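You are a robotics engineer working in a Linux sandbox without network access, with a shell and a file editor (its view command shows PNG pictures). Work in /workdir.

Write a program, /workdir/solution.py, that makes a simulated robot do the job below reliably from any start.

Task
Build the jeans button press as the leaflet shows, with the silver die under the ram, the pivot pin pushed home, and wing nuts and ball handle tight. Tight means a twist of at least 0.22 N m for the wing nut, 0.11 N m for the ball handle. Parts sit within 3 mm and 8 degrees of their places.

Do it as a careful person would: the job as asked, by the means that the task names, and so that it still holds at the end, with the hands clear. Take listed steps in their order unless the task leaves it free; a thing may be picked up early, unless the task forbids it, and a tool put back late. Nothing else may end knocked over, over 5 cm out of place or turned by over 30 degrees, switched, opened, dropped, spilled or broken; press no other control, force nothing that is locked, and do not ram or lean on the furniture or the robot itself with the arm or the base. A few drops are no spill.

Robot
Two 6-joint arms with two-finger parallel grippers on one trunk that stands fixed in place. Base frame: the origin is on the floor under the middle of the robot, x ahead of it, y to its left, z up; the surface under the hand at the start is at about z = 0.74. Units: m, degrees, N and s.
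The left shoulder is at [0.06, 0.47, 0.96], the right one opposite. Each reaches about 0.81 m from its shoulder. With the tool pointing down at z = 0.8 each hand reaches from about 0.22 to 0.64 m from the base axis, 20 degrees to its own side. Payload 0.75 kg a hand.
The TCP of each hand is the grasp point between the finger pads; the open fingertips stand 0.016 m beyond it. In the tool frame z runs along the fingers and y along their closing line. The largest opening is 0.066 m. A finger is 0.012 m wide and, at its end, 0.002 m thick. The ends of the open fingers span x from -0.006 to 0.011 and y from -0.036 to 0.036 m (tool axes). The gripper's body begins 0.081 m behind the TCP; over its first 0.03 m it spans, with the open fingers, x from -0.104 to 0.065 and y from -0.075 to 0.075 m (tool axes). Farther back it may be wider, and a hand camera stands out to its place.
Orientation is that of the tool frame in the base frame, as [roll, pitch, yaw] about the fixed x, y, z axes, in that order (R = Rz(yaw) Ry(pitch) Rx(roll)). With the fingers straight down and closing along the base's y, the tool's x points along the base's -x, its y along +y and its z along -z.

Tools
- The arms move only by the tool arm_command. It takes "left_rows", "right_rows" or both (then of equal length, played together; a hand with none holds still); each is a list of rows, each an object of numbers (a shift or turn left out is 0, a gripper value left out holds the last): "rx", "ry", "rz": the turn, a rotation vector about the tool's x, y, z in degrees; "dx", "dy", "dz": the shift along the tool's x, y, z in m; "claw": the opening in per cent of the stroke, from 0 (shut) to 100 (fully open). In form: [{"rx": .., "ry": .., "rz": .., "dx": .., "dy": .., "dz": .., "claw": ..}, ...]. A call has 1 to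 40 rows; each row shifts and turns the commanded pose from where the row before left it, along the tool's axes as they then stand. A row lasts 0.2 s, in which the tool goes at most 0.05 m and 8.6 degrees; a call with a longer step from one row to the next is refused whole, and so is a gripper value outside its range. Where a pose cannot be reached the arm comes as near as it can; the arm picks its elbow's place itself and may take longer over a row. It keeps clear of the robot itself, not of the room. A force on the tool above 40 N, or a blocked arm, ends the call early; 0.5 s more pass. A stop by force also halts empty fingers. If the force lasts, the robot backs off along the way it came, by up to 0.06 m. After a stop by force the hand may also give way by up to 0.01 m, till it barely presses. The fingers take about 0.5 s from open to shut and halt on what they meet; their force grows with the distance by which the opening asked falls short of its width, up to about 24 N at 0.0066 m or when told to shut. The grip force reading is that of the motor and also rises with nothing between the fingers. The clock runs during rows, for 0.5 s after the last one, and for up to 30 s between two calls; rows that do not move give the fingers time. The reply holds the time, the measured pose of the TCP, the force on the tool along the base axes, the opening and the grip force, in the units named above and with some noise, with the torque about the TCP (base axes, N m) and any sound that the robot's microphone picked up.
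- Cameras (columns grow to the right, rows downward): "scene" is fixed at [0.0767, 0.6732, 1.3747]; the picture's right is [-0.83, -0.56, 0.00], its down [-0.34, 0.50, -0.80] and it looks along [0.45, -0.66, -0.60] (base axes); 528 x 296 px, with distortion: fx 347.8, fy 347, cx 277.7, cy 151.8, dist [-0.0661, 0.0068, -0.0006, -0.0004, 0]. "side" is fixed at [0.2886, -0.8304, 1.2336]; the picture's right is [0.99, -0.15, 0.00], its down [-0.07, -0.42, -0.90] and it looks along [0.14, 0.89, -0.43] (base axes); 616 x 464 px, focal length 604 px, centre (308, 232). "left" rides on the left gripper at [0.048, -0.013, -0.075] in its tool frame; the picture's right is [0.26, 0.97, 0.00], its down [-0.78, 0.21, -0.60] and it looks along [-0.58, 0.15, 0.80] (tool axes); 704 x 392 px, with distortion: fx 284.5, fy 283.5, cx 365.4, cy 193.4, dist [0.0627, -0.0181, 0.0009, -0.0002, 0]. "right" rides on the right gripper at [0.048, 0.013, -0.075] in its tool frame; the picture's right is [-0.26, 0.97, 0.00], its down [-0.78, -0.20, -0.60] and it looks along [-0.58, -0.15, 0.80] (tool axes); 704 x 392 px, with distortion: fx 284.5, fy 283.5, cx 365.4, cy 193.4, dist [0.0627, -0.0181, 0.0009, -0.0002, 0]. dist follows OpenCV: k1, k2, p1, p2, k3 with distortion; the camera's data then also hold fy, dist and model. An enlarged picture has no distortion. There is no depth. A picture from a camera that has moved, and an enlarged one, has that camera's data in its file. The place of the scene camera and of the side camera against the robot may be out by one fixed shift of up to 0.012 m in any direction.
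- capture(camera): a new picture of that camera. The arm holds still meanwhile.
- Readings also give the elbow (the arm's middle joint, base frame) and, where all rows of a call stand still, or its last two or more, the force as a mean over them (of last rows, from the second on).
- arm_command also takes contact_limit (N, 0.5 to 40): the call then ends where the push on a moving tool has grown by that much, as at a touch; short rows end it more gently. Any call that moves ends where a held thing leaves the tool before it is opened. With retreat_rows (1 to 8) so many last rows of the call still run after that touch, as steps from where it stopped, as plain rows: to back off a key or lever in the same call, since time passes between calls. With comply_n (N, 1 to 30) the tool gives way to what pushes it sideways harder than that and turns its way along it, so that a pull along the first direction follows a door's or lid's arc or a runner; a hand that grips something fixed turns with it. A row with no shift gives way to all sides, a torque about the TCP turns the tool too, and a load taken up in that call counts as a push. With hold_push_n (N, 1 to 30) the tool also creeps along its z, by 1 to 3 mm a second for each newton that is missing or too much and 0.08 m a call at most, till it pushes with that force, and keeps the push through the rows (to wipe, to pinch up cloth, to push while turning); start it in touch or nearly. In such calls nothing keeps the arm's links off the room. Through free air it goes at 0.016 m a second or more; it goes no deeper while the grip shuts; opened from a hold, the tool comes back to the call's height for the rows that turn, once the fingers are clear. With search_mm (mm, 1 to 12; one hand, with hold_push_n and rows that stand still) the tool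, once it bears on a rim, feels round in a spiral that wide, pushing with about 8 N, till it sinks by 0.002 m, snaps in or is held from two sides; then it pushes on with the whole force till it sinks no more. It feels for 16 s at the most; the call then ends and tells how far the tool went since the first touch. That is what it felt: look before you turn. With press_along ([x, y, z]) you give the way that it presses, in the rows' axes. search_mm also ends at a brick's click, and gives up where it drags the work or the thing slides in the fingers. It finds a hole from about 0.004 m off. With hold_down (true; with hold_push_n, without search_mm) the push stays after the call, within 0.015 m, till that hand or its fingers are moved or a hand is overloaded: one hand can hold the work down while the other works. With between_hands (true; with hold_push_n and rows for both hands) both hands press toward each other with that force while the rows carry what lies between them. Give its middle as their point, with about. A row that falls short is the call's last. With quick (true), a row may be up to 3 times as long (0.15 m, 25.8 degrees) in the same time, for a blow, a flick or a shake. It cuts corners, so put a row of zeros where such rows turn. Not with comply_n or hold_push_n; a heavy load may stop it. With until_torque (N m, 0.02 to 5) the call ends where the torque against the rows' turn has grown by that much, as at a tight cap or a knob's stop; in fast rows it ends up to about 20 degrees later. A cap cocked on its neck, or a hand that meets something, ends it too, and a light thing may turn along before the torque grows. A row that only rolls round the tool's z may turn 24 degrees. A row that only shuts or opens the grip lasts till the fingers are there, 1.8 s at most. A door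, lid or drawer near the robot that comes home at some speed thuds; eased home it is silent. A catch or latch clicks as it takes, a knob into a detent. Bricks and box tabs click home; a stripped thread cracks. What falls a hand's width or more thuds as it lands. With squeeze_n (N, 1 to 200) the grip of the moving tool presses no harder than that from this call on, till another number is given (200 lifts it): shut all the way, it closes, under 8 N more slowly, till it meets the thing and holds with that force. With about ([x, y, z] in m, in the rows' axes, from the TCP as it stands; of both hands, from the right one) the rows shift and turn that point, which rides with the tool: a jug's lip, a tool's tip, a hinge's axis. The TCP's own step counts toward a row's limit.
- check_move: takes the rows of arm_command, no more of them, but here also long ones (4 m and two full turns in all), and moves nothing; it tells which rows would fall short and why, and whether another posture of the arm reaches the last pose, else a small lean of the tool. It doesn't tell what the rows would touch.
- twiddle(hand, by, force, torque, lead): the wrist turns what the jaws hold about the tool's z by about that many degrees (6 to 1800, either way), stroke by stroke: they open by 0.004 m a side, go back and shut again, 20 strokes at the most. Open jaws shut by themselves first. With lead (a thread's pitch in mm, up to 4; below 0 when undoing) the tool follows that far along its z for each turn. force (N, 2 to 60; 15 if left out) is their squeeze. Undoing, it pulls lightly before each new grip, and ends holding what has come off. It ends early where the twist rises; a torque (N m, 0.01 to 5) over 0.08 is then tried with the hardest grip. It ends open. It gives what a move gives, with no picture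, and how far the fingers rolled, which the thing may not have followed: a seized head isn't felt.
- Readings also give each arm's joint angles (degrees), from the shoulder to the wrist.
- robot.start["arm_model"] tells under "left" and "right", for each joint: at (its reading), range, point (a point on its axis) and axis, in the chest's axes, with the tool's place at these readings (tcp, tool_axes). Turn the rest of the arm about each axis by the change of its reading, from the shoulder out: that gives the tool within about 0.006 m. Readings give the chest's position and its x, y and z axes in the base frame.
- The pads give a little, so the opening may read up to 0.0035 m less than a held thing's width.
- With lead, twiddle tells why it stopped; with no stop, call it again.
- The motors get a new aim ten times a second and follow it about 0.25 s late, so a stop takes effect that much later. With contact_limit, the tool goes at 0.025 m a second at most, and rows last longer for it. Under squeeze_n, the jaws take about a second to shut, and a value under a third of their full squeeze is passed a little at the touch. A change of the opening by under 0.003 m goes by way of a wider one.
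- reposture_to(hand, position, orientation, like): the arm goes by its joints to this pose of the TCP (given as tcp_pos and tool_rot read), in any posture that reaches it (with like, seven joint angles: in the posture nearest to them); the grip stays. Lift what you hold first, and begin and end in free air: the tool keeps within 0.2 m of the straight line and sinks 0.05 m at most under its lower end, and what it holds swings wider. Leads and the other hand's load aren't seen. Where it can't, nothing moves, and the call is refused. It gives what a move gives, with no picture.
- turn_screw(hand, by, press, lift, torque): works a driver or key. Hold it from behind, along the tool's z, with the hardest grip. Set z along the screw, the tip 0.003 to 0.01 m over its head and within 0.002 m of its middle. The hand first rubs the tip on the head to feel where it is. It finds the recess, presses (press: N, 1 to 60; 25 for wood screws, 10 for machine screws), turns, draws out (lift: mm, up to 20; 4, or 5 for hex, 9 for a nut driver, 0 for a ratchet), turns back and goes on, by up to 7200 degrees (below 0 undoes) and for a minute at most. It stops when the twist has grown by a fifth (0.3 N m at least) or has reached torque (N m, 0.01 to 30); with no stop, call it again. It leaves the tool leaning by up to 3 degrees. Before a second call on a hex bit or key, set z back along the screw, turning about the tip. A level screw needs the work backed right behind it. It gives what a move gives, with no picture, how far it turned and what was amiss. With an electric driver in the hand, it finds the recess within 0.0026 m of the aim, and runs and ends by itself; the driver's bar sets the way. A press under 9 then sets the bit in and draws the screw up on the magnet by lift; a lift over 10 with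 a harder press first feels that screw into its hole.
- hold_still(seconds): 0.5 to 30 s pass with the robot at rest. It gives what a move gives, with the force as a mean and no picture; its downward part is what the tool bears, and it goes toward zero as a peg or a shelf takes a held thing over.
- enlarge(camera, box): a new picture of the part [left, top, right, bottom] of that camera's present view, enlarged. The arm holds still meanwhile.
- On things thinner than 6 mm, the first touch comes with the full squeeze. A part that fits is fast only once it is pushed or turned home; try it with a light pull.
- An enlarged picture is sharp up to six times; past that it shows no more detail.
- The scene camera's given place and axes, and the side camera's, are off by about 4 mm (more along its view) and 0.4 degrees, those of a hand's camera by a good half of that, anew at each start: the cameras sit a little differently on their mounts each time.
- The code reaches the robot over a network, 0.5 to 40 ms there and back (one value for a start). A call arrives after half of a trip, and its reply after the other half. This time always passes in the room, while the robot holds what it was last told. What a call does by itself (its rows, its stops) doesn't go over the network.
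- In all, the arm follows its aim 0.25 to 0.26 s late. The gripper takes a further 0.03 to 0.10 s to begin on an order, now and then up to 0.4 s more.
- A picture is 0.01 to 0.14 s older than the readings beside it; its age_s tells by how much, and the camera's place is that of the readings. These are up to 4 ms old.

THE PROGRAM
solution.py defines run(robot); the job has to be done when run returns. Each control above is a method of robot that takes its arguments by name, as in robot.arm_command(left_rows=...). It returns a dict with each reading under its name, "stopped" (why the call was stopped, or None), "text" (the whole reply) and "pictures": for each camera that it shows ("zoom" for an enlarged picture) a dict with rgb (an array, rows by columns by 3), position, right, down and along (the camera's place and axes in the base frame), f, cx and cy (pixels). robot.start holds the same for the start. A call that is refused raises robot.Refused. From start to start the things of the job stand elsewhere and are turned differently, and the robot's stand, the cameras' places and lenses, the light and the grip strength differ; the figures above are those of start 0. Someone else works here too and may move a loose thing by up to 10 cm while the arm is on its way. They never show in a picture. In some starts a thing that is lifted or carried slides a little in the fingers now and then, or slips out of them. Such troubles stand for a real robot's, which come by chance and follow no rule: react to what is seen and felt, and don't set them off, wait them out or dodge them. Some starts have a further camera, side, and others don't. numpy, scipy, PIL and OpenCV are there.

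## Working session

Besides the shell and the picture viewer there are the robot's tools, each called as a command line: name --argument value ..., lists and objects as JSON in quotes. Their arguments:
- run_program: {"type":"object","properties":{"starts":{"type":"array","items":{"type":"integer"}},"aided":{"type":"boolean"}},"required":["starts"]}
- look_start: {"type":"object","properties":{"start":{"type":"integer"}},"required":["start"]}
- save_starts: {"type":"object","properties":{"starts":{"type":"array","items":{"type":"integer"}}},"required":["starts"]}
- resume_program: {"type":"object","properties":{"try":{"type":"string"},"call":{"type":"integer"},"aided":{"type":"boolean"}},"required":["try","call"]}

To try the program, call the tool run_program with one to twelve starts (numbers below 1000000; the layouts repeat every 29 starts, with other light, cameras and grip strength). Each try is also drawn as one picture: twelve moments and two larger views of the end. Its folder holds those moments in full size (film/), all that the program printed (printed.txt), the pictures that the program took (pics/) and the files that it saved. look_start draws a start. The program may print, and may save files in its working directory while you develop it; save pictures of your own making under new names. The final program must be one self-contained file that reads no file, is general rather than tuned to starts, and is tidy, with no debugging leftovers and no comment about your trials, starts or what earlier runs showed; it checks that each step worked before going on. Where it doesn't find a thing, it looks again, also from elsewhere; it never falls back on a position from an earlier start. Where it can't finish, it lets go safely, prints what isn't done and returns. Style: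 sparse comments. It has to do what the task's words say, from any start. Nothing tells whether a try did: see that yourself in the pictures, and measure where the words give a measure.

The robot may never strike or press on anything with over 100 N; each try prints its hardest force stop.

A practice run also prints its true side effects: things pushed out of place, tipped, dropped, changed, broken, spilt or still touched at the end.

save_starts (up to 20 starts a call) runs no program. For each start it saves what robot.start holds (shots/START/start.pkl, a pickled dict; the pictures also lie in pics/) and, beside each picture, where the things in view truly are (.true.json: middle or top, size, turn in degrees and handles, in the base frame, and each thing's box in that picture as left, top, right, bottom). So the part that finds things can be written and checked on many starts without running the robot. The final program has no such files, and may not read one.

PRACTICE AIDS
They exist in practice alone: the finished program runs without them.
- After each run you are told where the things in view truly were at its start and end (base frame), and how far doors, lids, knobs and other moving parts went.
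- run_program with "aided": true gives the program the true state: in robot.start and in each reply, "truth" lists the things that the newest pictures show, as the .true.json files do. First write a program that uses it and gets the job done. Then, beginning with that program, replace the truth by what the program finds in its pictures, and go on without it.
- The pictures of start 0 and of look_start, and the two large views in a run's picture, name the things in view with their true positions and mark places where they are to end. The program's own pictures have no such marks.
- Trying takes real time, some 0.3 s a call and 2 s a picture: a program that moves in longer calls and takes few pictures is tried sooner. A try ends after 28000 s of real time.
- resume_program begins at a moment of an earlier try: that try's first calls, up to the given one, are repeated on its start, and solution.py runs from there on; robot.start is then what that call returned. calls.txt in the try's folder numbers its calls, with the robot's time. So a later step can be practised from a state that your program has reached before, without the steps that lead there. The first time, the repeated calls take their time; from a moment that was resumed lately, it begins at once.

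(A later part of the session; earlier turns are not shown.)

```bash
cd /workdir; cat src/job.py
```

```text
PARK = (0.24, 0.52, 1.05)
# Where each hand looks to take in its side of the board: ahead of the base and outward from it, and the picture's spin.
SURVEY = ((-0.18, 0.34, 0), (-0.05, 0.38, 0), (0.1, 0.33, 0), (0.1, 0.07, 0), (-0.16, 0.04, 0), (-0.08, 0.12, 100), (-0.02, 0.2, -110))
HALVES = ((0.03, 0, 0.53, 0.5), (0.47, 0, 0.97, 0.5))
TIGHT = {'wing nut': 0.22, 'ball': 0.11}
LOOSE = ('lever', 'pin', 'ball')
PITCH, JOINT_DRAG = 0.001, 0.08


class Seat:
    """Where a part belongs on its target (mm), how deep it goes past the rim, and how far off it still finds its way in."""

    def __init__(self, kind, target, place, depth, capture, short=0.0, lead=(0, 0, 0), R=None):
        self.kind, self.target, self.local = kind, target, at(np.eye(4), *place, R)
        self.depth, self.capture, self.short, self.lead = depth / 1000, capture / 1000, short / 1000, np.divide(lead, 1000)
        self.twist = {'frame': 0.4, 'lever': 1.0, 'pin': 2.0}.get(kind, 6) * DEG
        self.slant = {'frame': 1.0, 'ram': 1.2, 'lever': 1.5}.get(kind, 2.5) * DEG

    @property
    def P(self):
        return self.target.T @ self.local

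    @property
    def way(self):
        return -self.P[:3, 2]

    def judge(self, stance, space):
        """What it costs that the camera cannot see the seat from this stance, or that a threaded part cannot be turned far."""
        rim = apply(stance.P, self.lead + UP * (self.depth - self.short + 0.001))
        cost = 1.5 * (self.target is space.scene.base and self.kind != 'frame' and space.scene.hidden(rim, space.arm.eye(stance.lifted)[:3, 3]))
        return cost + (0.3 * (12 - len(arc(space, stance.T, stance.q, stance.P, stance.opening, 12))) if self.kind in TIGHT else 0)

    def station(self, P):
        spins, out = 1 if SPINS.get(self.kind) == 1 else 24, P[:3, 2]
        return Station(shifted(P, out * self.short), out * (self.depth - self.short + 0.012), spins, 0.003, seat=self.judge)


class Mover:
    """Moves the two arms about the scene, one at a time."""

    def __init__(self, robot):
        self.robot, self.scene = robot, Scene()
        self.arms = [Arm(robot, side) for side in ('left', 'right')]
        base, frame, lever = self.scene.base, self.scene.frame, self.scene.lever
        seats = ([Seat('frame', base, (5, 13, 20), 19, 1.3)]
                 + [Seat('washer', base, (x, 13, 29.9), 9.1, 1.6, 5.5) for x in (-80, 90)]
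                 + [Seat('wing nut', base, (x, 13, 31.9), 7.1, 1.4, 5.5) for x in (-80, 90)]
                 + [Seat('silver die', frame, (-30, 0, 0.5), 9.4, 1.2), Seat('brass die', base, (-45, -35, 10.6), 9.4, 1.2),
                    Seat('black die', base, (15, -35, 10.6), 9.4, 1.2), Seat('spring', frame, (-30.2, 0, 109), 6, 1.8),
                    Seat('ram', frame, (-30.2, 0, 62), 73, 1.8), Seat('lever', frame, (-40.2, 0, 148.2), 21.8, 0.9, lead=(68, 0, 0)),
                    Seat('pin', frame, (28, 17.6, 158.2), 31, 1.4, 6, R=rot([math.pi / 2, 0, 0])),
                    Seat('ball', lever, (-72, 0, 7.7), 8.3, 1.4, 6.7)])
        for part, seat in zip(self.scene.parts, seats):
            part.seat = seat

    def space(self, arm, *but):
        return Space(self.scene, arm, self.scene.points(*but))

    def go(self, arm, q, **options):
        part, G = arm.held or (None, None)
        space = self.space(arm, part)
        if not arm.in_step:
            arm.resync()
        path = q is not None and (arm.heavy and space.carry(arm.q, q, arm.hold, G) or space.route(arm.q, q, arm.width, part and (part.shape, G)))
        if not path:
            stash(noway=(arm.side, arm.q, q, arm.width, part and (part.kind, G)), errors=arm.errors, parts=[(p.kind, p.T) for p in self.scene.things(part)])
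            raise Setback('no free way')
        note('go', arm.side, len(path), np.degrees(q))
        arm.parked = False
        arm.drive(path, pace=0.025 if part else 0.04, corners=len(path) < 12, **options)
        if np.abs(arm.q - q).max() > 8 * DEG:
            raise Setback('the arm did not get there')

    def parking(self, arm):
        return arm.ik(pose(tool_axes(0.3 * arm.sign, 0), np.multiply(PARK, (1, arm.sign, 1))))

    def use(self, arm):
        """Parks every other arm."""
        for other in self.arms:
            if other is not arm and not other.parked:
                self.go(other, self.parking(other))
                other.parked = True

    def widest(self, arm, poses, least, *but):
        """The widest useful opening that is free at these poses."""
        space = self.space(arm, *but)
        need = min([0.004] + [space.gap(T, least) - 0.0003 for T in poses])
        for opening in np.minimum(least + np.array([0.014, 0.009, 0.004]), STROKE):
            if min(space.gap(T, opening) for T in poses) > need:
                return opening
        return least

    def reach(self, arm, T, entry):
        """Brings the fingers along their own line to T."""
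        for back, pace in ((entry - 0.014, 0.012), (0.014, 0.008), (0.002, 0.005)):
            arm.slide(shifted(T, -T[:3, 2] * back), pace=pace)
            if back > 0.01 and not arm.settle(shifted(T, -T[:3, 2] * back), 0.0035 if back > 0.015 else 0.002):
                break
        else:
            arm.settle(T)
        if np.linalg.norm(arm.miss(T, TIP)[0]) > 0.0035:
            raise Setback('something is in the way')

    def withdraw(self, arm, distance=0.04):
        """Draws the fingers back along their own line, or else upward."""
        T = arm.tool
        for way, share in itertools.product((-T[:3, 2], unit(UP - T[:3, 2]), UP), (1, 0.6)):
            path = arm.line(shifted(T, way * distance * share))
            if path:
                return arm.drive(path, pace=0.012)
        arm.drive([arm.q - (0, distance / 0.5, 0, 0, 0, 0)], pace=0.012)


class Lookout(Mover):
    """Finds things and measures where they are."""

    def survey(self):
        """Calibrates both arms over the board, and finds the base and all the parts."""
        scene, shift = self.scene, self.wander()
        for arm in self.arms:
            arm.resync()
            arm.drive([self.parking(arm)], opening=STROKE)
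            arm.parked = True
        pictures = [*self.robot.start['pictures'].values(), self.robot.capture(camera='scene')['pictures']['scene']]
        scene.base.T = spot_base([View(picture) for picture in pictures])
        scene.board.T = scene.holders.T = pose(None, scene.base.T[:3, 3])
        views, bases = [], []
        for arm in self.arms:
            own = self.scan(arm, shift)
            arm.calibrate(own)
            bases.append(find_base([arm.locate(view) for view in own if view.dist.any()]))
            views += own
        arm.shift(*np.round((bases[0] - bases[1])[:2, 3] / GRID) * GRID)
        views = [view.arm.locate(view) for view in views]
        scene.base.T = bases[0]
        scene.board.T = scene.holders.T = find_board([view for view in views if view.dist.any()], bases[0][:3, 3])
        self.seek(views)
        for one, other in (scene.parts[1:3], scene.parts[3:5]):
            if one.T is None or other.T is not None and (one.centre - other.centre) @ scene.base.T[:3, 0] > 0:
                one.T, other.T = other.T, one.T

    def wander(self):
        """A new shift for the places from which the board is scanned."""
        self.scans = getattr(self, 'scans', -1) + 1
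        return min(self.scans, 1) * 0.05 * rot_z(2.4 * self.scans)[:, 1]

    def scan(self, arm, shift):
        """Pictures of this arm's side of the board."""
        self.use(arm)
        views, space = [], self.space(arm)
        for x, y, spin in SURVEY:
            point = self.scene.board.T[:3, 3] + shift + (x, y * arm.sign, 0)
            for slant, yaw, distance in itertools.product((12, 20, 28, 36, 44), (0, 15, 30), (0.31, 0.35, 0.39)):
                T = arm.facing(point, distance, -yaw * DEG * arm.sign, slant * DEG, spin * DEG * arm.sign)
                q = arm.ik(T, reach=0.58)
                if q is not None and T[2, 3] > 0.97 and T[0, 3] > 0.18 and min(space.gap(T, STROKE), space.forearm(q)) > 0.012:
                    self.go(arm, q, rest=True, opening=STROKE)
                    whole = arm.look()
                    views += [whole] + [arm.enlarged(np.multiply(box, (whole.w, whole.h) * 2)) for box in HALVES]
                    break
        return views

    def viewers(self, point, count):
        """Brings one arm after another to see the point, each time from a new side."""
        options, rays = [], []
        for arm, slant, yaw, distance, spin in itertools.product(self.arms, (15, 30, 42, 55), range(0, 360, 30), (0.25, 0.32), (0, 90, -90)):
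            T = arm.facing(point, distance, yaw * DEG, slant * DEG, spin * DEG)
            if T[2, 3] > 0.9 and T[0, 3] > 0.2 and T[1, 3] * arm.sign > -0.25:
                options.append((float(strain(arm, T)) + abs(slant - 35) / 40 + 5 * distance, arm, T, unit(arm.eye(T)[:3, 3] - point)))
        spaces = {arm: self.space(arm) for arm in self.arms}
        for _ in range(count):
            options.sort(key=lambda option: option[0] + 0.3 * option[1].parked + sum(12 * max(option[3] @ ray - 0.7, 0) for ray in rays))
            for cost, arm, T, ray in options:
                q = arm.solve(T)[0]
                if cost < 6 and min(spaces[arm].gap(T, STROKE), spaces[arm].forearm(q)) > 0.015 and not self.scene.hidden(point + ray * 0.035, point + ray * 0.25):
                    rays.append(ray)
                    self.use(arm)
                    self.go(arm, q, rest=True, opening=STROKE)
                    yield arm
                    break

    def seek(self, views=()):
        """Finds the parts that are missing or in doubt: in the pictures at hand, by a closer look, then all over the board."""
        scene, views, seen, spots = self.scene, list(views), [], []
        for turn in range(5):
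            doubtful = [part for part in scene.parts if part.doubtful and all(math.dist(part.centre[:2], other[:2]) > 0.04 for other in seen)]
            places, fresh = [part.centre for part in doubtful] + spots, len(views)
            if doubtful and not turn:
                self.use(None)
            for part in doubtful:
                part.T, part.doubtful = None, False
            missing = [part for part in scene.parts if part.T is None]
            if not missing:
                break
            for place in places:
                if all(math.dist(place[:2], other[:2]) > 0.04 for other in seen):
                    seen.append(np.r_[place[:2], scene.support(place) + 0.01])
                    for arm in self.viewers(seen[-1], 2):
                        views += filter(None, (arm.look(), arm.zoom(seen[-1:], 0.1)))
            if len(views) == fresh and (turn or not views):
                shift = self.wander()
                views += [view for arm in self.arms for view in self.scan(arm, shift)]
            for part in missing:
                if part.kind in TINTS:
                    part.T = find_tinted(scene, views, part)
            spots = Search(scene, [view for view in views if not view.dist.any()]).find([part for part in missing if part.kind not in TINTS])
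            note('seek', turn, len(views), 'missing', [p.kind for p in scene.parts if p.T is None], 'doubtful', [p.kind for p in scene.parts if p.doubtful], len(spots))
        for part in scene.parts:
            part.doubtful = False

    def seek_press(self):
        base = self.scene.base
        T = find_base([arm.look() for arm in self.viewers(base.centre + UP * 0.01, 3)])
        self.scene.move(base, T if T[:3, 0] @ base.T[:3, 0] > 0 else T @ pose(rot_z(math.pi)))
        base.doubtful = False

    def blockers(self, part, eye, T):
        found, ray = [], apply(T, part.shape.middle) - eye
        for other in self.scene.things(part):
            share = np.clip((other.centre - eye) @ ray / (ray @ ray), 0, 1)
            if np.linalg.norm(other.centre - eye - share * ray) < other.shape.radius + part.shape.radius:
                found.append((other.shape, other.T, -0.0002))
        return found

    def refit(self, arm, part, prior, reach, starts=(), enough=0.6):
        """Fits a part in a new close picture, from its last pose and if need be from others; returns as fit_shape does."""
        view = arm.zoom(apply(part.T, part.shape.corners), 0.012)
        if view is None:
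            return part.T, 0.0, 0
        blockers = self.blockers(part, view.T[:3, 3], part.T)
        fits = [fit_shape([view], part.shape, part.T, prior, reach, blockers)]
        if fits[0][1] < enough:
            fits += [fit_shape([view], part.shape, T, prior, reach, blockers) for T in starts]
        T, share, count = max(fits, key=lambda fit: fit[1] * fit[2] / (fit[2] + 15))
        note('  fit', part.kind, (apply(T, part.shape.middle) - part.centre) * 1e3, np.degrees(rotvec(T[:3, :3] @ part.T[:3, :3].T)), share, count, len(fits))
        stash(kind=part.kind, T0=part.T, T=T, views=[(view.T, view.n)])
        return T, share, count

    def verify(self, arm, part):
        """Measures a loose part from near by, and tells whether it is still there."""
        tilt = 1.5 if part.kind in ('frame', 'lever', 'ram', 'pin') else 0.4
        starts = [shifted(part.T, rot_z(k * math.pi / 3)[:, 0] * 0.007) for k in range(6)]
        T, share, count = self.refit(arm, part, leeway((3, 3, 0.4 + tilt / 2), (tilt, tilt, 8)), 0.005, starts, 0.52)
        part.doubtful = share < 0.47
        if not part.doubtful:
            part.T = T
        return not part.doubtful

    def gauge(self, arm):
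        """Measures how the part sits in the fingers."""
        (part, G), centre = arm.held, arm.hold.centre
        view = arm.zoom(apply(arm.tool @ G, part.shape.corners), 0.008)
        if view is None or arm.width < arm.hold.width - 0.006:
            raise Setback('the %s has slipped' % part.kind)
        due, axes = view.tool @ G, view.tool[:3, :3]
        blockers, prior = self.blockers(part, view.T[:3, 3], due), leeway((1, 0.3, 0.7), (1, 1.5, 1), axes)
        if len(edge_points(view, part.shape, due, blockers, 260)[0]) < 0.7 * len(edge_points(view, part.shape, due, (), 260)[0]):
            note('  gauge: hidden')
            return

        def tried(pivot, x, z, spin=0):
            start = shifted(turned(due @ pose(rot_z(spin * DEG)), apply(due, centre), axes[:, 1] * pivot * DEG), axes @ (x, 0, z) / 1000)
            T, share, _ = fit_shape([view], part.shape, start, prior, 0.003, blockers, pivot=centre)
            return share - 0.008 * abs(pivot) ** 0.8 - 0.01 * math.hypot(x, z), share, T

        fits = [tried(pivot, 0, 0, spin) for pivot in (0, -8, 8) for spin in range(0, 60, 6 if part.kind == 'pin' else 60)]
        if max(fit[1] for fit in fits) < 0.6:
            fits += [tried(*start) for start in itertools.product(range(-36, 37, 9), (-5, 0, 5), (-5, 0, 5, 10))]
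        _, share, T = max(fits, key=lambda fit: fit[0])
        note('  gauge', part.kind, (apply(T, centre) - apply(due, centre)) @ axes * 1e3, np.degrees(rotvec(T[:3, :3] @ due[:3, :3].T)) @ axes, share, len(fits))
< truncated lines 273-594 >
...       if arm.width > 0.001:
                    self.set_aside(arm, part)
                    continue
                arm.held = None
            if self.space(arm).gap(arm.tool, arm.width) < 0.015:
                arm.jaws(self.widest(arm, [arm.tool], arm.width + 0.008 * (arm.width > 0.001)))
                self.withdraw(arm)

    def set_aside(self, arm, part):
        stance = arm.stance
        way, off = unit(stance.rise), stance.P[:3, 3] + stance.rise - part.T[:3, 3]
        if off @ way > 0 and np.linalg.norm(np.cross(off, way)) < 0.03:
            if part.kind in TIGHT and np.linalg.norm(part.T[:3, 3] - part.seat.P[:3, 3]) < 0.01 and self.threaded(arm, part):
                return self.leave_seated(arm, part)
            self.lift(arm, way * (off @ way))
        self.put_down(part, plan_put(self.scene, part, arm.hold))


class Builder(Handler):
    """Builds the press."""

    def axis(self, part):
        return pose(part.seat.P[:3, :3], part.T[:3, 3])

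    def watch(self, arm, part, reach=0.005):
        """Measures a part on its stud."""
        seat, nut = part.seat, part.kind == 'wing nut'
        starts = [at(part.T, 0, 0, 0, rot_z(spin * DEG)) for spin in range(15, 180, 15) if nut]
        starts += [matched(at(seat.P, 0, y, z), part.T) for y in ((0,) if nut else (0, -5, 5)) for z in (0, 3, 6)]
        T, share, count = self.refit(arm, part, leeway((2, 2, 1), (0.4, 0.4, 12)), reach, starts, 0.62 if nut else 0.5)
        if share > 0.38:
            part.T = matched(pose(seat.P[:3, :3], T[:3, 3]), T)
            note('  watch: off', (T[:3, 3] - seat.P[:3, 3]) * 1e3)
        elif count >= 45:
            part.built = False
            self.confirm(arm, part)
            part.built = True
            raise Setback('the %s was not to be seen from the hand that turns it' % part.kind)

    def come_to(self, arm, part, q, opening):
        """Brings an arm near a part on its stud, and measures that part from there."""
        self.use(arm)
        self.go(arm, q)
        arm.jaws(opening)
        self.aim(arm, part.seat.target, part.centre)
        self.watch(arm, part, 0.005 if part.kind == 'wing nut' else 0.008)

    def enter(self, ball, orbit, spin):
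        """Brings the open fingers round the ball."""
        arm, T = orbit.arm, orbit.pose(self.axis(ball), spin)
        self.come_to(arm, ball, arm.solve(shifted(T, -T[:3, 2] * 0.035), orbit.joints(self.axis(ball), spin))[0], orbit.hold.width + SLACK)
        self.reach(arm, orbit.pose(self.axis(ball), spin), 0.035)

    def grip(self, orbit):
        orbit.arm.jaws(0)
        if abs(orbit.arm.width - orbit.hold.width) > 0.004:
            raise Setback('missed the ball')

    def tighten(self, turner, S, spin, goal):
        """Turns on in small steps till the twist is reached or the stroke ends; returns the spin and the greatest steady twist."""
        arm, twists = turner.arm, [0.0, 0.0]
        while spin > turner.low and min(twists[-2:]) < goal and len(twists) < (30 if max(twists[-3:]) > 0.14 else 14):
            before, spin = turner.joints(S, spin), spin - (1 if twists[-1] >= goal else 4) * DEG
            q = turner.joints(S, spin)
            low, high = arm.band(q)
            arm.order(q + np.where(np.abs(q - before) < 0.1 * DEG, (low + high) / 2, np.where(q > before, high, low)))
            twists.append(turner.twist)
        note('  twists', ' '.join('%.2f' % t for t in twists[2:]), 'width', arm.width * 1e3, 'miss', (arm.fk(turner.joints(S, spin)) - arm.tool)[:3, 3] * 1e3)
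        arm.resync()
        return spin, max(map(min, zip(twists, twists[1:])))

    def screw_nut(self, nut):
        """Runs a wing nut down its stud by half turns, and tightens it."""
        fork = plan_fork([self.space(arm, nut) for arm in self.arms], nut.seat.P, nut.forks)
        nut.forks.append(fork)
        arm, goal, spin = fork.arm, 0.03 + 1.45 * TIGHT[nut.kind], fork.high - 90 * DEG
        note('  fork', arm.side, fork.tilt / DEG, fork.yaw / DEG, fork.high / DEG, fork.price)
        T = fork.pose(nut.T, spin, PASSING)
        self.come_to(arm, nut, arm.solve(shifted(T, -T[:3, 2] * 0.035))[0], PASSING)
        self.reach(arm, fork.pose(nut.T, spin, PASSING), 0.035)
        for count in range(20):
            S, wings = nut.T, math.atan2(nut.T[1, 0], nut.T[0, 0])
            start, far = fork.start(wings), count and S[2, 3] - nut.seat.P[2, 3] > 0.002 and nut.turns < 4
            arm.drive(fork.way(S, spin, start, PASSING), pace=0.08, free=False, quick=True)
            note('   back', arm.miss(fork.pose(S, start, PASSING), fork.point(PASSING))[0] * 1e3)
            arm.settle(fork.pose(S, start, PASSING), 0.002, fork.point(PASSING), 4)
            arm.jaws(DRIVING)
            width = arm.width
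            try:
                arm.drive(fork.way(S, start, fork.low, DRIVING), pace=0.08 if far else 0.03, free=False, until_torque=0.12, quick=bool(far))
                spin, twist, stiff = fork.low, fork.twist, fork.twist > 0.14
            except Halted:
                spin, twist, stiff = fork.spin, fork.twist, True
            note('  stroke', count, 'far' if far else '', 'from', (fork.high - start) / DEG, 'by', (start - spin) / DEG, 'twist %.2f' % twist, 'width', width * 1e3, arm.width * 1e3,
                 'miss', arm.miss(fork.pose(S, spin, DRIVING), fork.point(DRIVING))[0] * 1e3)
            if stiff:
                spin, twist = self.tighten(fork, S, spin, goal)
            turn = max(start + 15 * DEG - LAG - spin, 0)
            nut.turns += turn / (2 * math.pi)
            nut.T = at(S, 0, 0, -np.clip((S - nut.seat.P)[2, 3], 0, PITCH * turn / (2 * math.pi)) * 1000, rot_z(-turn))
            arm.drive(fork.way(S, spin, spin + 20 * DEG, PASSING), pace=0.03, free=False)
            spin += 20 * DEG
            arm.jaws(PASSING)
            if stiff or count % 4 == 0:
                self.aim(arm, nut.seat.target, nut.centre)
                self.watch(arm, nut)
                tell(nut.kind)
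            if stiff and twist >= goal and (nut.turns > 5.2 or (nut.T - nut.seat.P)[2, 3] < 0.0015):
                return self.withdraw(arm, 0.035)
        raise Setback('the wing nut does not get tight')

    def screw_ball(self, ball):
        """Runs the ball down its stud stroke by stroke, and tightens it."""
        choices = orbits([self.space(arm, ball) for arm in self.arms], ball.seat.P)
        orbit = max(choices, key=lambda orbit: min((orbit.high - orbit.low) / DEG, 240) - 20 * orbit.price
                    - 40 * sum(orbit.hold.resembles(other) for other in ball.failed))
        ball.failed.append(orbit.hold)
        note('  orbit', orbit.hold.arm.side, orbit.hold.pitch / DEG, orbit.hold.flip, (orbit.high - orbit.low) / DEG, orbit.price)
        arm = orbit.arm
        self.enter(ball, orbit, orbit.high)
        skews, idle, stiff, firm = [], [JOINT_DRAG], False, 0
        while ball.turns < 14:
            S, drag = self.axis(ball), np.median(idle[-7:])
            arm.settle(orbit.pose(S, orbit.high), 0.0013, tries=4)
            self.grip(orbit)
            if stiff:
                spin, twist = self.tighten(orbit, S, orbit.high, drag + 1.7 * TIGHT[ball.kind])
                arm.jaws(orbit.hold.width + SLACK)
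                firm = firm + 1 if twist > drag + 1.3 * TIGHT[ball.kind] else 0
                if firm > 2 or firm and twist >= drag + 1.7 * TIGHT[ball.kind] and ball.turns > 5.5:
                    return self.withdraw(arm, 0.035)
            else:
                spin, twist = self.run_down(orbit, S, np.mean(skews or [np.zeros(3)], 0))
            note('  stroke', ball.turns, 'stiff' if stiff else '', 'by', (orbit.high - spin) / DEG, 'twist %.2f' % twist, 'drag %.2f' % drag, 'miss', arm.miss(orbit.pose(S, spin), TIP)[0] * 1e3)
            ball.turns += max(orbit.high - spin, 0.1) / (2 * math.pi)
            stiff = twist > drag + 0.1
            idle += [twist] * (not stiff)
            gauging = len(skews) < 2 and spin == orbit.low
            if gauging:
                self.watch(arm, ball)
            last = self.axis(ball)
            arm.drive(orbit.way(last, spin, orbit.high), pace=0.03)
            self.watch(arm, ball)
            skews += [(last - self.axis(ball))[:3, 3] * (1, 1, 0)] * gauging
            tell(ball.kind)
        raise Setback('the ball does not get tight')

    def run_down(self, orbit, S, skew):
        """One quick stroke, at whose end the arm sees the axis shifted by skew; returns the spin and the twist at its end."""
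        arm = orbit.hold.arm
        try:
            arm.drive(orbit.way(S, orbit.high, orbit.low, skew), pace=0.03, free=False, until_torque=0.15)
            spin, twist = orbit.low, orbit.twist
        except Halted:
            arm.resync()
            M = inv(S) @ arm.tool @ orbit.hold.G
            spin, twist = orbit.high + 0.3 - (orbit.high + 0.3 - math.atan2(M[1, 0], M[0, 0])) % (2 * math.pi), 1.0
        arm.jaws(orbit.hold.width + SLACK)
        return spin, twist

    def measure_pin(self, pin, arm):
        """How far the pin stands out from home, as seen from this arm's pose or else from another."""
        seat, frame = pin.seat, self.scene.frame
        for arm in itertools.chain([arm] if arm else [], self.viewers(apply(seat.P, (0, 0, 0.045)), 3)):
            self.aim(arm, frame, apply(seat.P, (0, 0, 0.03)))
            view = arm.zoom(apply(seat.P, [(0, 0, 0.02), (0, 0, 0.08)]), 0.015)
            T, share = fit_pin(view, seat.P, self.blockers(pin, view.T[:3, 3], seat.P)) if view else (None, 0)
            if share > 0.45:
                pin.T = T
                short = (apply(inv(seat.P) @ T, (0, 0, 0.041)) - (0, 0, 0.041))
                note('  pin', short * 1e3, share)
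                tell('pin', 'lever')
                return short[2]
            note('  pin not seen', share)
        pin.built, pin.doubtful = False, True
        raise Setback('the pin is not in the fork')

    def push_home(self, pin):
        """Pushes the pin on with the fingertips, then squeezes its head toward the far cheek, which puts no load on the press."""
        frame, arm, home = self.scene.frame, next((arm for arm in self.arms if not arm.parked), None), False
        for _ in range(6):
            short = self.measure_pin(pin, arm)
            if home and short < 0.0025:
                return
            pinch = short < 0.0125
            arm, local, q = plan_pin([self.space(arm, pin) for arm in self.arms], frame.T, pinch, max(short, 0))
            self.use(arm)
            self.go(arm, q)
            arm.jaws(STROKE if pinch else 0, 200 if pinch else 10)
            self.aim(arm, frame, apply(frame.T, local[:3, 3]))
            T, way = frame.T @ local, pin.seat.way
            if pinch:
                self.reach(arm, shifted(T, -way * short / 2), 0.04)
                arm.jaws(0.046 + short / 2)
                arm.slide(T, pace=0.003, free=False)
                arm.jaws(0.039)
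                note('  pinch', arm.width * 1e3)
                home = 0.0443 < arm.width < 0.0475
                arm.resync()
                arm.jaws(0.058)
            else:
                self.reach(arm, shifted(T, -way * (short + 0.005)), 0.04)
                arm.slide(shifted(T, -way * 0.003), pace=0.003, free=False)
                note('  shove', arm.miss(T, TIP)[0] * 1e3)
                arm.slide(shifted(arm.tool, -way * 0.008), pace=0.004)
            self.withdraw(arm)
        raise Setback('the pin does not go home')

    def centre_lever(self, ball):
        """Sets the lever straight in its fork, where turning the ball has left it to one side."""
        lever = self.scene.lever
        for turn in range(3):
            for arm in self.viewers(apply(lever.T, (0, 0, 0.02)), 1):
                self.aim(arm, lever, apply(lever.T, (-0.04, 0, 0.01)))
            off = apply(inv(lever.seat.P) @ lever.T, (-0.072, 0, 0))[1]
            note('  lever off', off * 1e3)
            tell('lever', 'ball', 'pin')
            if abs(off) < 0.002 or turn == 2:
                return arm
            orbit = min(orbits([self.space(arm, ball) for arm in self.arms], ball.seat.P), key=lambda orbit: orbit.price)
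            arm, spin = orbit.arm, (orbit.high + orbit.low) / 2
            self.enter(ball, orbit, spin)
            T = orbit.pose(self.axis(ball), spin)
            self.grip(orbit)
            arm.settle(shifted(T, -lever.seat.P[:3, 1] * off), 0.0006, tries=6)
            arm.resync()
            arm.jaws(orbit.hold.width + SLACK)
            self.withdraw(arm, 0.035)

    def mount(self, part):
        """One step of the leaflet, from however far it has got."""
        if part.T is None:
            self.seek()
        if part.T is None:
            raise Setback('the %s is not to be found' % part.kind)
        if not part.built:
            self.insert(part)
            checkpoint(self, '%din' % self.scene.parts.index(part))
        if part.kind == 'wing nut':
            self.screw_nut(part)
        elif part.kind == 'pin':
            self.push_home(part)
        elif part.kind == 'ball':
            self.screw_ball(part)

    def look_over(self):
        pin, ball = self.scene.parts[-2:]
        if self.measure_pin(pin, self.centre_lever(ball)) > 0.0025:
            self.push_home(pin)

    def persist(self, step, *arguments):
        """Carries a step out, taking it up again after each setback; returns whether it worked."""
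        for attempt in range(7):
            try:
                if attempt and step != self.survey:
                    self.let_go()
                    if self.scene.base.doubtful:
                        self.seek_press()
                    if any(part.doubtful for part in self.scene.parts):
                        self.seek()
                step(*arguments)
                return True
            except Exception as trouble:
                print('setback:', trouble)
                blame(trouble)
        return False

    def finish(self):
        """Leaves the hands empty and clear."""
        for _ in range(3):
                if any(arm.held or not arm.in_step for arm in self.arms):
                    self.let_go()
                return self.use(None)
            for arm in self.arms:
                    if not arm.parked:
                        self.withdraw(arm)

    def build(self):
        """Does the job; returns what is left undone."""
        undone = list(self.scene.parts)
        if self.persist(self.survey):
            checkpoint(self, 'survey')
            self.persist(self.stage)
            while undone and self.persist(self.mount, undone[0]):
                undone.pop(0)
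        checked = not undone and self.persist(self.look_over)
        self.finish()
        return [part.kind for part in undone] + ['the last check'] * (not checked)
```

resume_program --try "034_start0" --call 259 --aided true

```text
start 0: the program ran to its end; ended at 530 s after 92 calls; force stops 0; side effects: none; picture: runs/037_start0/film.png
truly, at the start (base frame, m): press frame middle [0.456, -0.292, 0.831], turned 91.0 degrees; washer middle [0.322, 0.075, 0.755], turned -90.0 degrees; washer middle [0.322, 0.025, 0.755], turned -90.0 degrees; button die middle [0.568, 0.231, 0.759], turned 135.0 degrees; rivet die middle [0.408, 0.153, 0.759], turned 6.0 degrees; eyelet die middle [0.286, -0.073, 0.759], turned -98.0 degrees; return spring middle [0.535, 0.317, 0.759], turned 120.0 degrees; press ram middle [0.35, 0.357, 0.783], turned 77.0 degrees; press lever middle [0.614, -0.109, 0.756], turned -105.0 degrees; pivot pin middle [0.378, -0.21, 0.754], turned -90.0 degrees; wing nut middle [0.329, 0.139, 0.755], turned 107.0 degrees; wing nut middle [0.581, 0.037, 0.755], turned 42.0 degrees; ball handle middle [0.613, -0.348, 0.763], turned 122.0 degrees; press base middle [0.479, -0.02, 0.765], turned -90.0 degrees; grey project board middle [0.482, -0.02, 0.758], turned -90.0 degrees
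truly, at the end (base frame, m): press frame middle [0.493, -0.025, 0.851], turned -91.0 degrees; washer middle [0.493, 0.059, 0.777], turned 80.0 degrees; washer middle [0.492, -0.111, 0.777], turned -120.0 degrees; button die middle [0.568, 0.231, 0.759], turned 135.0 degrees; rivet die middle [0.408, 0.153, 0.759], turned 6.0 degrees; eyelet die middle [0.286, -0.073, 0.759], turned -98.0 degrees; return spring middle [0.535, 0.317, 0.759], turned 120.0 degrees; press ram middle [0.35, 0.357, 0.783], turned 77.0 degrees; press lever middle [0.614, -0.11, 0.756], turned -105.0 degrees; pivot pin middle [0.378, -0.21, 0.754], turned -90.0 degrees; wing nut middle [0.493, 0.06, 0.788], turned 43.0 degrees; wing nut middle [0.343, -0.13, 0.755], turned 0.0 degrees; ball handle middle [0.613, -0.348, 0.763], turned 122.0 degrees; grey project board middle [0.482, -0.02, 0.758], turned -90.0 degrees; press base middle [0.48, -0.02, 0.765], turned -90.0 degrees; button press leaflet middle [0.815, 0.003, 0.873], turned -91.0 degrees
^^^^^^^^^^^^^^^^^^^^^^^^^^^^^^^^^^^^^^^^^^^^^^^^^^^^^^^^^^^^^^^^^^^
  File "solution.py", line 809, in drive
    self._send(rows, **options)
    ~~~~~~~~~~^^^^^^^^^^^^^^^^^
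  File "solution.py", line 778, in _send
    self._call(self.robot.arm_command, **{self.side + '_rows': rows[first:first + 40]}, **options)
    ~~~~~~~~~~^^^^^^^^^^^^^^^^^^^^^^^^^^^^^^^^^^^^^^^^^^^^^^^^^^^^^^^^^^^^^^^^^^^^^^^^^^^^^^^^^^^^
  File "solution.py", line 774, in _call
    raise Halted(reason)
<run_path>.Halted: stopped in row 5 (left hand): the held thing left the tool; the commanded pose is now the measured one
```

```bash
cd /workdir; sed -n 270,597p src/job.py
```

```text
            fits += [tried(*start) for start in itertools.product(range(-36, 37, 9), (-5, 0, 5), (-5, 0, 5, 10))]
        _, share, T = max(fits, key=lambda fit: fit[0])
        note('  gauge', part.kind, (apply(T, centre) - apply(due, centre)) @ axes * 1e3, np.degrees(rotvec(T[:3, :3] @ due[:3, :3].T)) @ axes, share, len(fits))
        stash(kind=part.kind, T0=due, T=T, views=[(view.T, view.n)])
        if share < 0.35:
            raise Setback('the %s cannot be made out in the fingers' % part.kind)
        part.T, arm.held = T, (part, inv(view.tool) @ T)

    def aim(self, arm, target, point):
        """Measures where the press, and the target on it, lie as this arm sees them near that point."""
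        scene, base = self.scene, self.scene.base
        views = [view for view in (arm.look(), arm.zoom([point], 0.03)) if view]
        scene.move(base, matched(pose(None, (*base.T[:2, 3], BOARD_Z)), base.T))
        if scene.frame.built:
            scene.move(scene.frame, scene.frame.seat.P)
        built = [base] + [part for part in scene.parts if part.built]
        fixed = [part for part in built if part.kind not in LOOSE and part.kind != 'wing nut']
        shape, pivot = joined([(part.shape, inv(base.T) @ part.T) for part in fixed]), apply(inv(base.T), point)
        blockers = [(arm.held[0].shape, views[0].tool @ arm.held[1], 0.0005)] if arm.held else []
        blockers += [(part.shape, part.T, 0.001) for part in built if part not in fixed]

        def tried(x, y, yaw):
            T = turned(at(base.T, x, y, 0), point, UP * yaw * DEG)
            T = fit_shape(views[:1], shape, T, leeway((4, 4, 1.2), (0.3, 0.3, 2)), 0.007, blockers, 500, pivot)[0]
            return fit_shape(views, shape, T, leeway((1, 1, 0.7), (0.2, 0.2, 1)), 0.0015, blockers, 500, pivot)

        fits = [tried(0, 0, 0)]
        if fits[0][1] < 0.6 and fits[0][2] >= 60:
            fits += [tried(*start) for start in ((9, 0, 0), (-9, 0, 0), (0, 9, 0), (0, -9, 0), (0, 0, 4), (0, 0, -4))]
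        T, share, count = max(fits, key=lambda fit: fit[1] * fit[2] / (fit[2] + 30))
        note('  aim', (apply(T, pivot) - point) * 1e3, np.degrees(rotvec(T[:3, :3] @ base.T[:3, :3].T)), share, count, len(fits))
        if count >= 60 and share > 0.4:
            scene.move(base, T)
        elif count >= 200:
            base.doubtful = True
            raise Setback('the press is not where it was')
        blockers = blockers[:bool(arm.held)] + [(part.shape, part.T, -0.0002 if part in fixed else 0.001) for part in built if part is not target]
        pivot = apply(inv(target.T), apply(base.T, pivot))
        if target is scene.lever:
            T, share, count = self.fit_lever(views, blockers, pivot)
        else:
            T, share, count = fit_shape(views, target.shape, target.T, leeway(0.4, (0.15, 0.15, 0.4)), 0.001, blockers, 500, pivot)
        note('  aim', target.kind, (apply(T, pivot) - apply(target.T, pivot)) * 1e3, np.degrees(rotvec(T[:3, :3] @ target.T[:3, :3].T)), share, count)
        stash(kind=target.kind, T0=target.T, T=T, views=[(v.T, v.n) for v in views])
        if share > 0.4:
            scene.move(target, T)

    def fit_lever(self, views, blockers, pivot):
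        """The lever's pose in the fork, where it has some play."""
        seat, fits = self.scene.lever.seat, []
        prior, hole = leeway((2.5, 4, 1.2), (1, 1, 1.5), seat.P[:3, :3]), apply(seat.P, seat.lead + UP * 0.01)
        for yaw, along in itertools.product((0, -1.5, 1.5, -3, 3), (0, -3, 3)):
            start = turned(at(seat.P, along, 0, 0), hole, UP * yaw * DEG)
            fits.append(fit_shape(views, SHAPES['lever'], start, prior, 0.003, blockers, 400, pivot, seat.P))
        return max(fits, key=lambda fit: fit[1])

    def confirm(self, arm, part):
        """Makes sure by sight that the part sits where it was put on its seat."""
        seat, local = part.seat, inv(part.seat.P) @ part.T
        starts = [(0, 0, 0, rot_z(spin * DEG)) for spin in range(20, 180, 20) if part.kind == 'wing nut'] + [(0, 0, 5)]
        for k, arm in enumerate(itertools.chain([arm, arm], self.viewers(part.centre, 2))):
            if k:
                self.aim(arm, seat.target, part.centre)
            part.T = seat.P @ local
            T, share, count = self.refit(arm, part, leeway(1.5, (1, 1, 4)), 0.003, [at(part.T, *start) for start in starts], 0.5)
            if count >= 45 and share > 0.45:
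                off, part.T = np.linalg.norm(apply(T, part.shape.middle) - part.centre), T
                if off < 0.0035:
                    return
                if k > 1:
                    raise Setback('the %s is not quite in its place' % part.kind)
        part.doubtful = True
        raise Setback('the %s is not in its place' % part.kind)


class Handler(Lookout):
    """Picks parts up, and puts them down or in."""

    def pick(self, part, stance):
        hold, arm = stance.hold, stance.hold.arm
        part.failed.append(hold)
        self.use(arm)
        self.go(arm, stance.q_entry)
        arm.jaws(self.widest(arm, [between(stance.T, stance.entry, k / 2) for k in range(3)], stance.opening, part))
        before = part.T
        if not self.verify(arm, part):
            part.failed.pop()
            raise Setback('the %s is not where it was' % part.kind)
        if part.kind not in SPINS:
            part.T = matched(part.T, before)
        P, part.doubtful = part.T @ inv(before) @ stance.P, True
        T = P @ inv(hold.G)
        self.reach(arm, T, hold.entry)
        if hold.grip[3] < 1:
            arm.slide(shifted(T, -UP * 0.003), pace=0.003, free=False)
            arm.resync()
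        arm.jaws(0, 10 if part.kind == 'washer' else 200)
        note('  width', arm.width * 1e3, 'of', hold.width * 1e3, 'off', apply(inv(T), arm.tool[:3, 3]) * 1e3)
        if not hold.width - 0.005 < arm.width < hold.width + 0.003:
            raise Setback('missed the ' + part.kind)
        lying = part.T if part.kind == 'lever' else matched(part.T, P)
        slip = apply(inv(arm.tool) @ lying, hold.centre) - apply(hold.G, hold.centre)
        arm.held, arm.hold, arm.stance = (part, shifted(hold.G, slip * (1, 0, 1))), hold, stance
        self.lift(arm, stance.rise)
        self.gauge(arm)

    def lift(self, arm, rise):
        if arm.heavy:
            path = [arm.turned_to(arm.q[:3] - (0, 0, share * rise[2] / Chain.FORE), arm.tool[:3, :3], arm.q) for share in (0.2, 0.4, 0.6, 0.8, 1)]
            arm.drive([q for q in path if q is not None] or [arm.q], free=False)
        else:
            arm.slide(shifted(arm.tool, rise), pace=0.008)

    def hover(self, arm, T, way):
        """Brings the tool to a little before T, so that it comes on from there."""
        gap = (T[:3, 3] - arm.tool[:3, 3]) @ way
        if arm.heavy:
            return self.lift(arm, UP * (0.013 - gap)) if gap < 0.008 else None
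        if gap < 0.011:
            arm.slide(shifted(arm.tool, way * (gap - 0.016)), pace=0.006)
        arm.slide(shifted(T, -way * (0.009 if abs(way[2]) > 0.5 else 0.006)), pace=0.004)

    def probe(self, arm, seat, P):
        """Feeds the held part toward P, its pose at the rim; returns whether it went in, and where it met the rim."""
        way, G = seat.way, arm.held[1]
        T, point = P @ inv(G), apply(G, seat.lead)
        self.hover(arm, T, way)
        side = np.linalg.svd([way])[2][1:]
        stalls, fixes, met, trace = 0, 0, None, []
        for _ in range(60):
            shift, turn = arm.miss(T, point)
            swing = arm.levers(point)[:3, 1]
            swung = unit(swing) @ way > 0.8
            line = unit(swing) if swung else way
            gap = shift @ way
            aside = shift - line * gap / (line @ way)
            trace.append('%.1f/%.1f' % (np.linalg.norm(aside) * 1e3, gap * 1e3))
            if stalls < 3 and (gap > -0.001 or met is None):
                met = way * gap - shift
            if gap < -0.0025 or stalls > (5 if seat.kind in TIGHT and gap < -0.0004 else 8):
                break
            askew = abs(turn[2]) > seat.twist or np.linalg.norm(turn[:2]) > seat.slant
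            care = weights(0.3, 0.5 * seat.slant / DEG, line, 2.5, 0.6 * seat.twist / DEG)
            if gap > 0.0015 and fixes < 14 and (askew or np.linalg.norm(aside) > 0.0006 + 0.1 * max(gap - 0.004, 0)):
                arm.nudge(aside + line * min(gap - 0.004, 0), turn, point, care)
                fixes += 1
                trace[-1] += 'T'
                continue
            push = np.eye(6)[1] * 0.0018 / np.linalg.norm(swing)
            if stalls > 2:
                sway = 0.002 * np.array([math.cos(2.4 * stalls), math.sin(2.4 * stalls)]) @ side + shift - way * gap
                J = arm.levers(point)[:3] * (1, not swung, not swung, 1, 1, 0)
                arm.step(J.T @ np.linalg.solve(J @ J.T + 1e-3 * np.eye(3), sway + way * 0.0018 * (not swung)) + push * swung, False)
                trace[-1] += 'W'
            elif swung:
                arm.step(push, gap > 0.003, 0.7)
            else:
                care = weights(0.4, 0.6 * seat.slant / DEG, way, 0.7, 0.6 * seat.twist / DEG)
                arm.nudge(aside * (gap > 0) + way * 0.0025, turn * (gap > 0), point, care, gap > 0.003)
            gain = gap - arm.miss(T, point)[0] @ way
            stalls = stalls + 1 if stalls > 2 or (gap < 0.0025 and gain < 0.0004) else 0
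        note('  probe', ' '.join(trace), 'met', met * 1e3, 'turn', np.degrees(turn))
        return (-0.0048 < gap < 0.0018 if seat.kind in TIGHT else gap < -0.0025), met

    def feed(self, arm, part):
        """Feeds the held part in past the rim, trying nearby places till it goes in; returns its pose when home."""
        seat = part.seat
        side = np.linalg.svd([seat.way])[2][1:]
        spots = np.stack(np.meshgrid(*[np.arange(-12, 13) * 0.0003] * 2), -1).reshape(-1, 2)
        chance = (1 + np.sum(spots ** 2, 1) / 0.001 ** 2) ** -2.5

        def caught(place):
            return np.exp(-(np.linalg.norm(spots - place, axis=-1) / seat.capture) ** 4)

        for _ in range(7):
            self.gauge(arm)
            self.aim(arm, seat.target, apply(seat.P, seat.lead) - seat.way * seat.depth)
            way, G = seat.way, arm.held[1]
            P = seat.P if SPINS.get(part.kind) == 1 else matched(seat.P, arm.tool @ G)
            T = shifted(P, -way * seat.short) @ inv(G)
            if arm.ik(T, arm.q) is None or self.space(arm, part).gap(T, arm.width) < -0.002:
                raise Setback('the %s has shifted too far in the fingers' % part.kind)
            offset = spots[np.argmax(caught(spots[:, None]) @ chance)] @ side
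            inside, met = self.probe(arm, seat, shifted(P, offset - way * seat.depth))
            home = shifted(P, (offset + met) / 2)
            if inside and (part.kind not in TIGHT or self.start_thread(arm, part, home)):
                return home
            chance *= 1 - 0.8 * caught(side @ (offset + met))
            self.hover(arm, shifted(P, -way * (seat.depth + 0.006)) @ inv(G), way)
        raise Setback('the %s does not go in' % part.kind)

    def start_thread(self, arm, part, P):
        """Turns the held part on its stud as far as the arm can, with a light push; returns whether the thread has caught."""
        now = arm.tool @ arm.held[1]
        S = matched(shifted(P, UP * (now[2, 3] - P[2, 3] - 0.0015)), now)
        path = arc(self.space(arm, part), S @ inv(arm.held[1]), arm.q, S, arm.stance.opening, 24)
        note('  start thread', len(path) * 6)
        if path:
            arm.drive(path, pace=0.014, free=False)
        return self.threaded(arm, part)

    def threaded(self, arm, part):
        """Pulls lightly: a part on its thread stays where it is, or brings the lever along."""
        T, lever = arm.tool, self.scene.lever
        arm.slide(shifted(T, UP * 0.008), pace=0.004, free=False)
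        rise = arm.tool[2, 3] - T[2, 3]
        note('  pull', rise * 1e3)
        if part.kind == 'ball' and rise > 0.0035:
            views, hole = [arm.look()], apply(lever.T, lever.seat.lead + UP * 0.01)
            blockers = [(part.shape, views[0].tool @ arm.held[1], 0.001), (self.scene.frame.shape, self.scene.frame.T, 0)]
            shares = [fit_shape(views, lever.shape, turned(lever.T, hole, lever.T[:3, 1] * lift / 0.14), leeway(0.5, 0.2), 0.001, blockers)[1]
                      for lift in (0, rise)]
            note('  lever', np.array(shares) * 100)
            rise *= shares[0] > shares[1]
        if rise < 0.0035:
            arm.slide(T, pace=0.004, free=False)
        return rise < 0.0035

    def press(self, arm, P, way, lead, beyond, patience=2):
        """Moves the held part on toward P till it is there or stuck; returns how far it is short."""
        T, point, stalls, trace = P @ inv(arm.held[1]), apply(arm.held[1], lead), 0, []
        side = np.linalg.svd([way])[2][1:]
        for _ in range(50):
            shift, turn = arm.miss(T, point)
            gap = shift @ way
            trace.append('%.1f/%.1f' % (np.linalg.norm(shift - way * gap) * 1e3, gap * 1e3))
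            if gap < 0.0005 - beyond or stalls > (1 if gap < 0.0015 else 2 if gap < 0.0025 else patience):
                break
            sway = 0.003 * (stalls > 2) * np.array([math.cos(2.4 * stalls), math.sin(2.4 * stalls)]) @ side
            arm.nudge(0.5 * (shift - way * gap) + sway + way * np.clip(0.6 * gap, 0.0018, 0.005 if stalls < 2 else 0.003), 0.5 * turn,
                      point, weights(0.5, 1, way, 0.7, 2), False, 0.75)
            stalls = stalls + 1 if gap - arm.miss(T, point)[0] @ way < 0.0004 else 0
        note('  press', ' '.join(trace), 'turn', np.degrees(turn))
        return gap

    def release(self, arm):
        part, G = arm.held
        T = arm.tool
        opening = self.widest(arm, [T, shifted(T, -T[:3, 2] * 0.02)], arm.stance.opening, part)
        part.T, part.doubtful, arm.held = T @ G, True, None
        arm.resync()
        arm.jaws(opening)
        note('  let go', (arm.tool[:3, 3] - T[:3, 3]) * 1e3, opening * 1e3)
        self.withdraw(arm, arm.hold.entry)

    def put_down(self, part, stance):
        arm = stance.hold.arm
        arm.stance = stance
        self.go(arm, stance.q_over)
        with contextlib.suppress(Setback):
            self.gauge(arm)
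        G = arm.held[1]
        P = stance.P if part.kind in SPINS else matched(stance.P, arm.tool @ G)
        T = P @ inv(G)
        if arm.line(T) is None or self.space(arm, part).gap(T, arm.width) < -0.002:
            T = shifted(stance.T, UP * (apply(stance.P, part.shape.corners)[:, 2].min() - apply(stance.T @ G, part.shape.corners)[:, 2].min()))
        self.hover(arm, T, -UP)
        self.press(arm, T @ G, -UP, stance.hold.centre, 0.001)
        self.release(arm)
        part.T = P
        if not self.verify(arm, part):
            raise Setback('the %s has not stayed as it was put down' % part.kind)

    def fetch(self, part):
        """Brings the part to just before its seat; returns the arm."""
        for _ in range(5):
            pick, put, last = plan_transfer(self.scene, self.arms, part, part.seat.station(part.seat.P))
            self.pick(part, pick)
            if last:
                put.hold.arm.stance = put
                self.go(put.hold.arm, put.q_over)
                return put.hold.arm
            self.put_down(part, put)
            part.failed.pop()
        raise Setback('no way to bring the %s to its place' % part.kind)

    def insert(self, part):
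        seat, arm = part.seat, self.fetch(part)
        P = shifted(self.feed(arm, part), -seat.way * seat.short)
        if part.kind == 'pin':
            arm.slide(P @ inv(arm.held[1]), pace=0.004, free=False)
        if part.kind not in TIGHT:
            lead = seat.lead if part.kind in ('frame', 'lever') else arm.hold.centre
            gap = self.press(arm, P, seat.way, lead, 0 if seat.short else 0.0015, 2 if part.kind == 'pin' else 8)
            if gap > (0.015 if part.kind == 'pin' else 0.003):
                raise Setback('the %s is stuck' % part.kind)
        self.leave_seated(arm, part)

    def leave_seated(self, arm, part):
        seat, held = part.seat, arm.tool @ arm.held[1]
        self.release(arm)
        part.T, part.doubtful = seat.P if SPINS.get(part.kind) == 1 else matched(seat.P, held), False
        if part.kind in TIGHT or part.kind == 'pin':
            part.T = shifted(part.T, -seat.way * seat.short)
        if part.kind != 'pin':
            self.confirm(arm, part)
        part.built = True
        tell(part.kind)

    def stage(self):
        """Moves parts out from where the press will stand in the way of the hands."""
        goals = {self.scene.base: self.scene.base.T}
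        for part in self.scene.parts:
            P = goals[part.seat.target] @ part.seat.local
            if len(goals) > 1 and part.T is not None:
                coming = np.vstack([apply(T, other.shape.skin) for other, T in goals.items()][1:])
                move = plan_transfer(self.scene, self.arms, part, part.seat.station(P), coming)
                if move:
                    note('=== staging', part.kind)
                    self.pick(part, move[0])
                    self.put_down(part, move[1])
                    part.failed.pop()
            goals[part] = P

    def let_go(self):
        """After a setback: puts down what is held and gets the fingers clear."""
        for arm in self.arms:
            if arm.parked:
                continue
            arm.resync()
            if arm.held:
                arm.jaws(0)
                part, G = arm.held
                part.T, part.doubtful = arm.tool @ G, True
                if arm.width > 0.001:
                    self.set_aside(arm, part)
                    continue
                arm.held = None
```

```bash
cd /workdir; cat runs/037_start0/notes.txt | cut -c1-260
```

```text
[265]   let go [-0.4  0.4 -1.9] 53.6
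[267]   fit wing nut [-0.9 -0.   0.2] [-0.   0.1  0.7] 0.695 237 1
[267]    TRUE wing nut [-84.8   0.4  27. ] yaw 235 tilt 0 | base [478. -19. 765.] -89
[267] clock 340
[267]   fork left 18 105 -130 1.36
[267] go left 1 [-39.6  44.5  65.4 -11.3  56.9   8.2]
[271]   aim [ 0.5  0.3 -0.9] [-0.3  0.3 -0.4] 0.767 446 1
[271]   aim base [-0.4 -0.1  0.4] [ 0.1 -0.   0.2] 0.923 601
[272]   fit wing nut [ 0.5 -0.4  0.5] [ 0.1 -0.2  0.4] 0.673 214 1
[272]   watch: off [-0.3 -0.3  6.2]
[278]    back [ 0.9 -0.2  0.2]
[280]   stroke 0  from 98.8 by 131 twist 0.09 width 21 21.5 miss [-3.9 -5.   1.1]
[284]   aim [ 0.4  0.4 -0.8] [-0.5  0.6 -0.1] 0.74 364 1
[284]   aim base [-0.2 -0.1  0.1] [0.1 0.1 0.2] 0.932 493
[285]   fit wing nut [-0.2 -0.2  0.3] [ 0.2 -0.1  3. ] 0.717 214 1
[285]   watch: off [-0.4 -0.5  6.2]
[285]    TRUE wing nut [-84.8   0.4  27. ] yaw 143 tilt 0 | base [477. -19. 765.] -89
[286]    back [ 2.3 -1.1  1.5]
[289]   stroke 1 far from 9.87 by 220 twist 0.08 width 21.1 21.3 miss [-0.1  1.3 -3.2]
[292]    back [ 1.9 -1.8  2.2]
[295]   stroke 2 far from 13 by 217 twist 0.07 width 20.8 21.5 miss [-0.9  0.7 -1.7]
[298]    back [ 0.3 -3.2  1.9]
[301]   stroke 3 far from 13 by 217 twist 0.10 width 20.9 21.1 miss [-0.4  0.8 -2.9]
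[304]    back [ 1.6 -2.5  2.1]
[307]   stroke 4 far from 13 by 217 twist 0.09 width 20.9 21.5 miss [-1.8  0.  -1.2]
[311]   aim [ 2.3  0.  -1. ] [-0.5  0.6 -0.7] 0.761 350 1
[311]   aim base [-0.1 -0.1  0.2] [0.2 0.1 0.2] 0.923 479
[312]   fit wing nut [-0.2 -0.  -0.2] [  0.   -0.3 -10.9] 0.665 210 1
[312]   watch: off [-0.7 -0.5  4.1]
[312]    TRUE wing nut [-86.   0.  25.] yaw 131 tilt 0 | base [478. -20. 765.] -90
[313]    back [ 2.2 -2.   2.5]
[318]   stroke 5 far from 24.4 by 206 twist 0.05 width 20.9 21.5 miss [ 0.   0.9 -1.2]
[321]    back [ 1.7 -2.   2. ]
[324]   stroke 6 far from 13 by 217 twist 0.06 width 21.1 21.5 miss [-0.4  1.1 -2.2]
[327]    back [ 2.5 -2.3  2.1]
[330]   stroke 7 far from 13 by 217 twist 0.05 width 21.2 21.5 miss [-2.2 -0.5 -2. ]
[333]    back [ 2.2 -2.1  2.2]
[336]   stroke 8 far from 13 by 217 twist 0.07 width 20.9 21.6 miss [-1.1  0.4 -2.4]
[340]   aim [ 2.4 -0.1 -1. ] [-0.5  0.7 -0.8] 0.778 337 1
[340]   aim base [-0.2 -0.1  0.1] [0.1 0.  0.3] 0.909 468
[341]   fit wing nut [-0.  -0.1 -0.1] [ 0.1 -0.3 -6.8] 0.698 209 1
[341]   watch: off [-0.7 -0.6  2. ]
[341]    TRUE wing nut [-85.   1.  23.] yaw 135 tilt 0 | base [479. -20. 765.] -90
[342]    back [ 2.7 -2.9  2.9]
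[346]   stroke 9  from 20.4 by 210 twist 0.05 width 21.2 21.7 miss [ 0.6  1.  -2.7]
[349]    back [ 1.5 -4.6  3.6]
[353]   stroke 10  from 13 by 217 twist 0.09 width 21.1 21.5 miss [ 0.   0.9 -1.9]
[354]    >> arm_command stopped in row 5 (left hand): the held thing left the tool; the commanded pose is now the measured one stopped in row 5 (left hand): the held thing left the tool; the commanded pose is now the measured one
[354] Traceback (most recent call last):
  File "solution.py", line 2771, in run
    try: main(ROBOT)
         ~~~~^^^^^^^
  File "solution.py", line 2788, in main
    b.screw_nut(nut)
    ~~~~~~~~~~~^^^^^
  File "solution.py", line 2492, in screw_nut
    arm.drive(fork.way(S, spin, spin + 20 * DEG, PASSING), pace=0.03, free=False)
    ~~~~~~~~~^^^^^^^^^^^^^^^^^^^^^^^^^^^^^^^^^^^^^^^^^^^^^^^^^^^^^^^^^^^^^^^^^^^^
  File "solution.py", line 809, in drive
    self._send(rows, **options)
    ~~~~~~~~~~^^^^^^^^^^^^^^^^^
  File "solution.py", line 778, in _send
    self._call(self.robot.arm_command, **{self.side + '_rows': rows[first:first + 40]}, **options)
    ~~~~~~~~~~^^^^^^^^^^^^^^^^^^^^^^^^^^^^^^^^^^^^^^^^^^^^^^^^^^^^^^^^^^^^^^^^^^^^^^^^^^^^^^^^^^^^
  File "solution.py", line 774, in _call
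    raise Halted(reason)
<run_path>.Halted: stopped in row 5 (left hand): the held thing left the tool; the commanded pose is now the measured one

[354] cpu 4.05 clock 530
```

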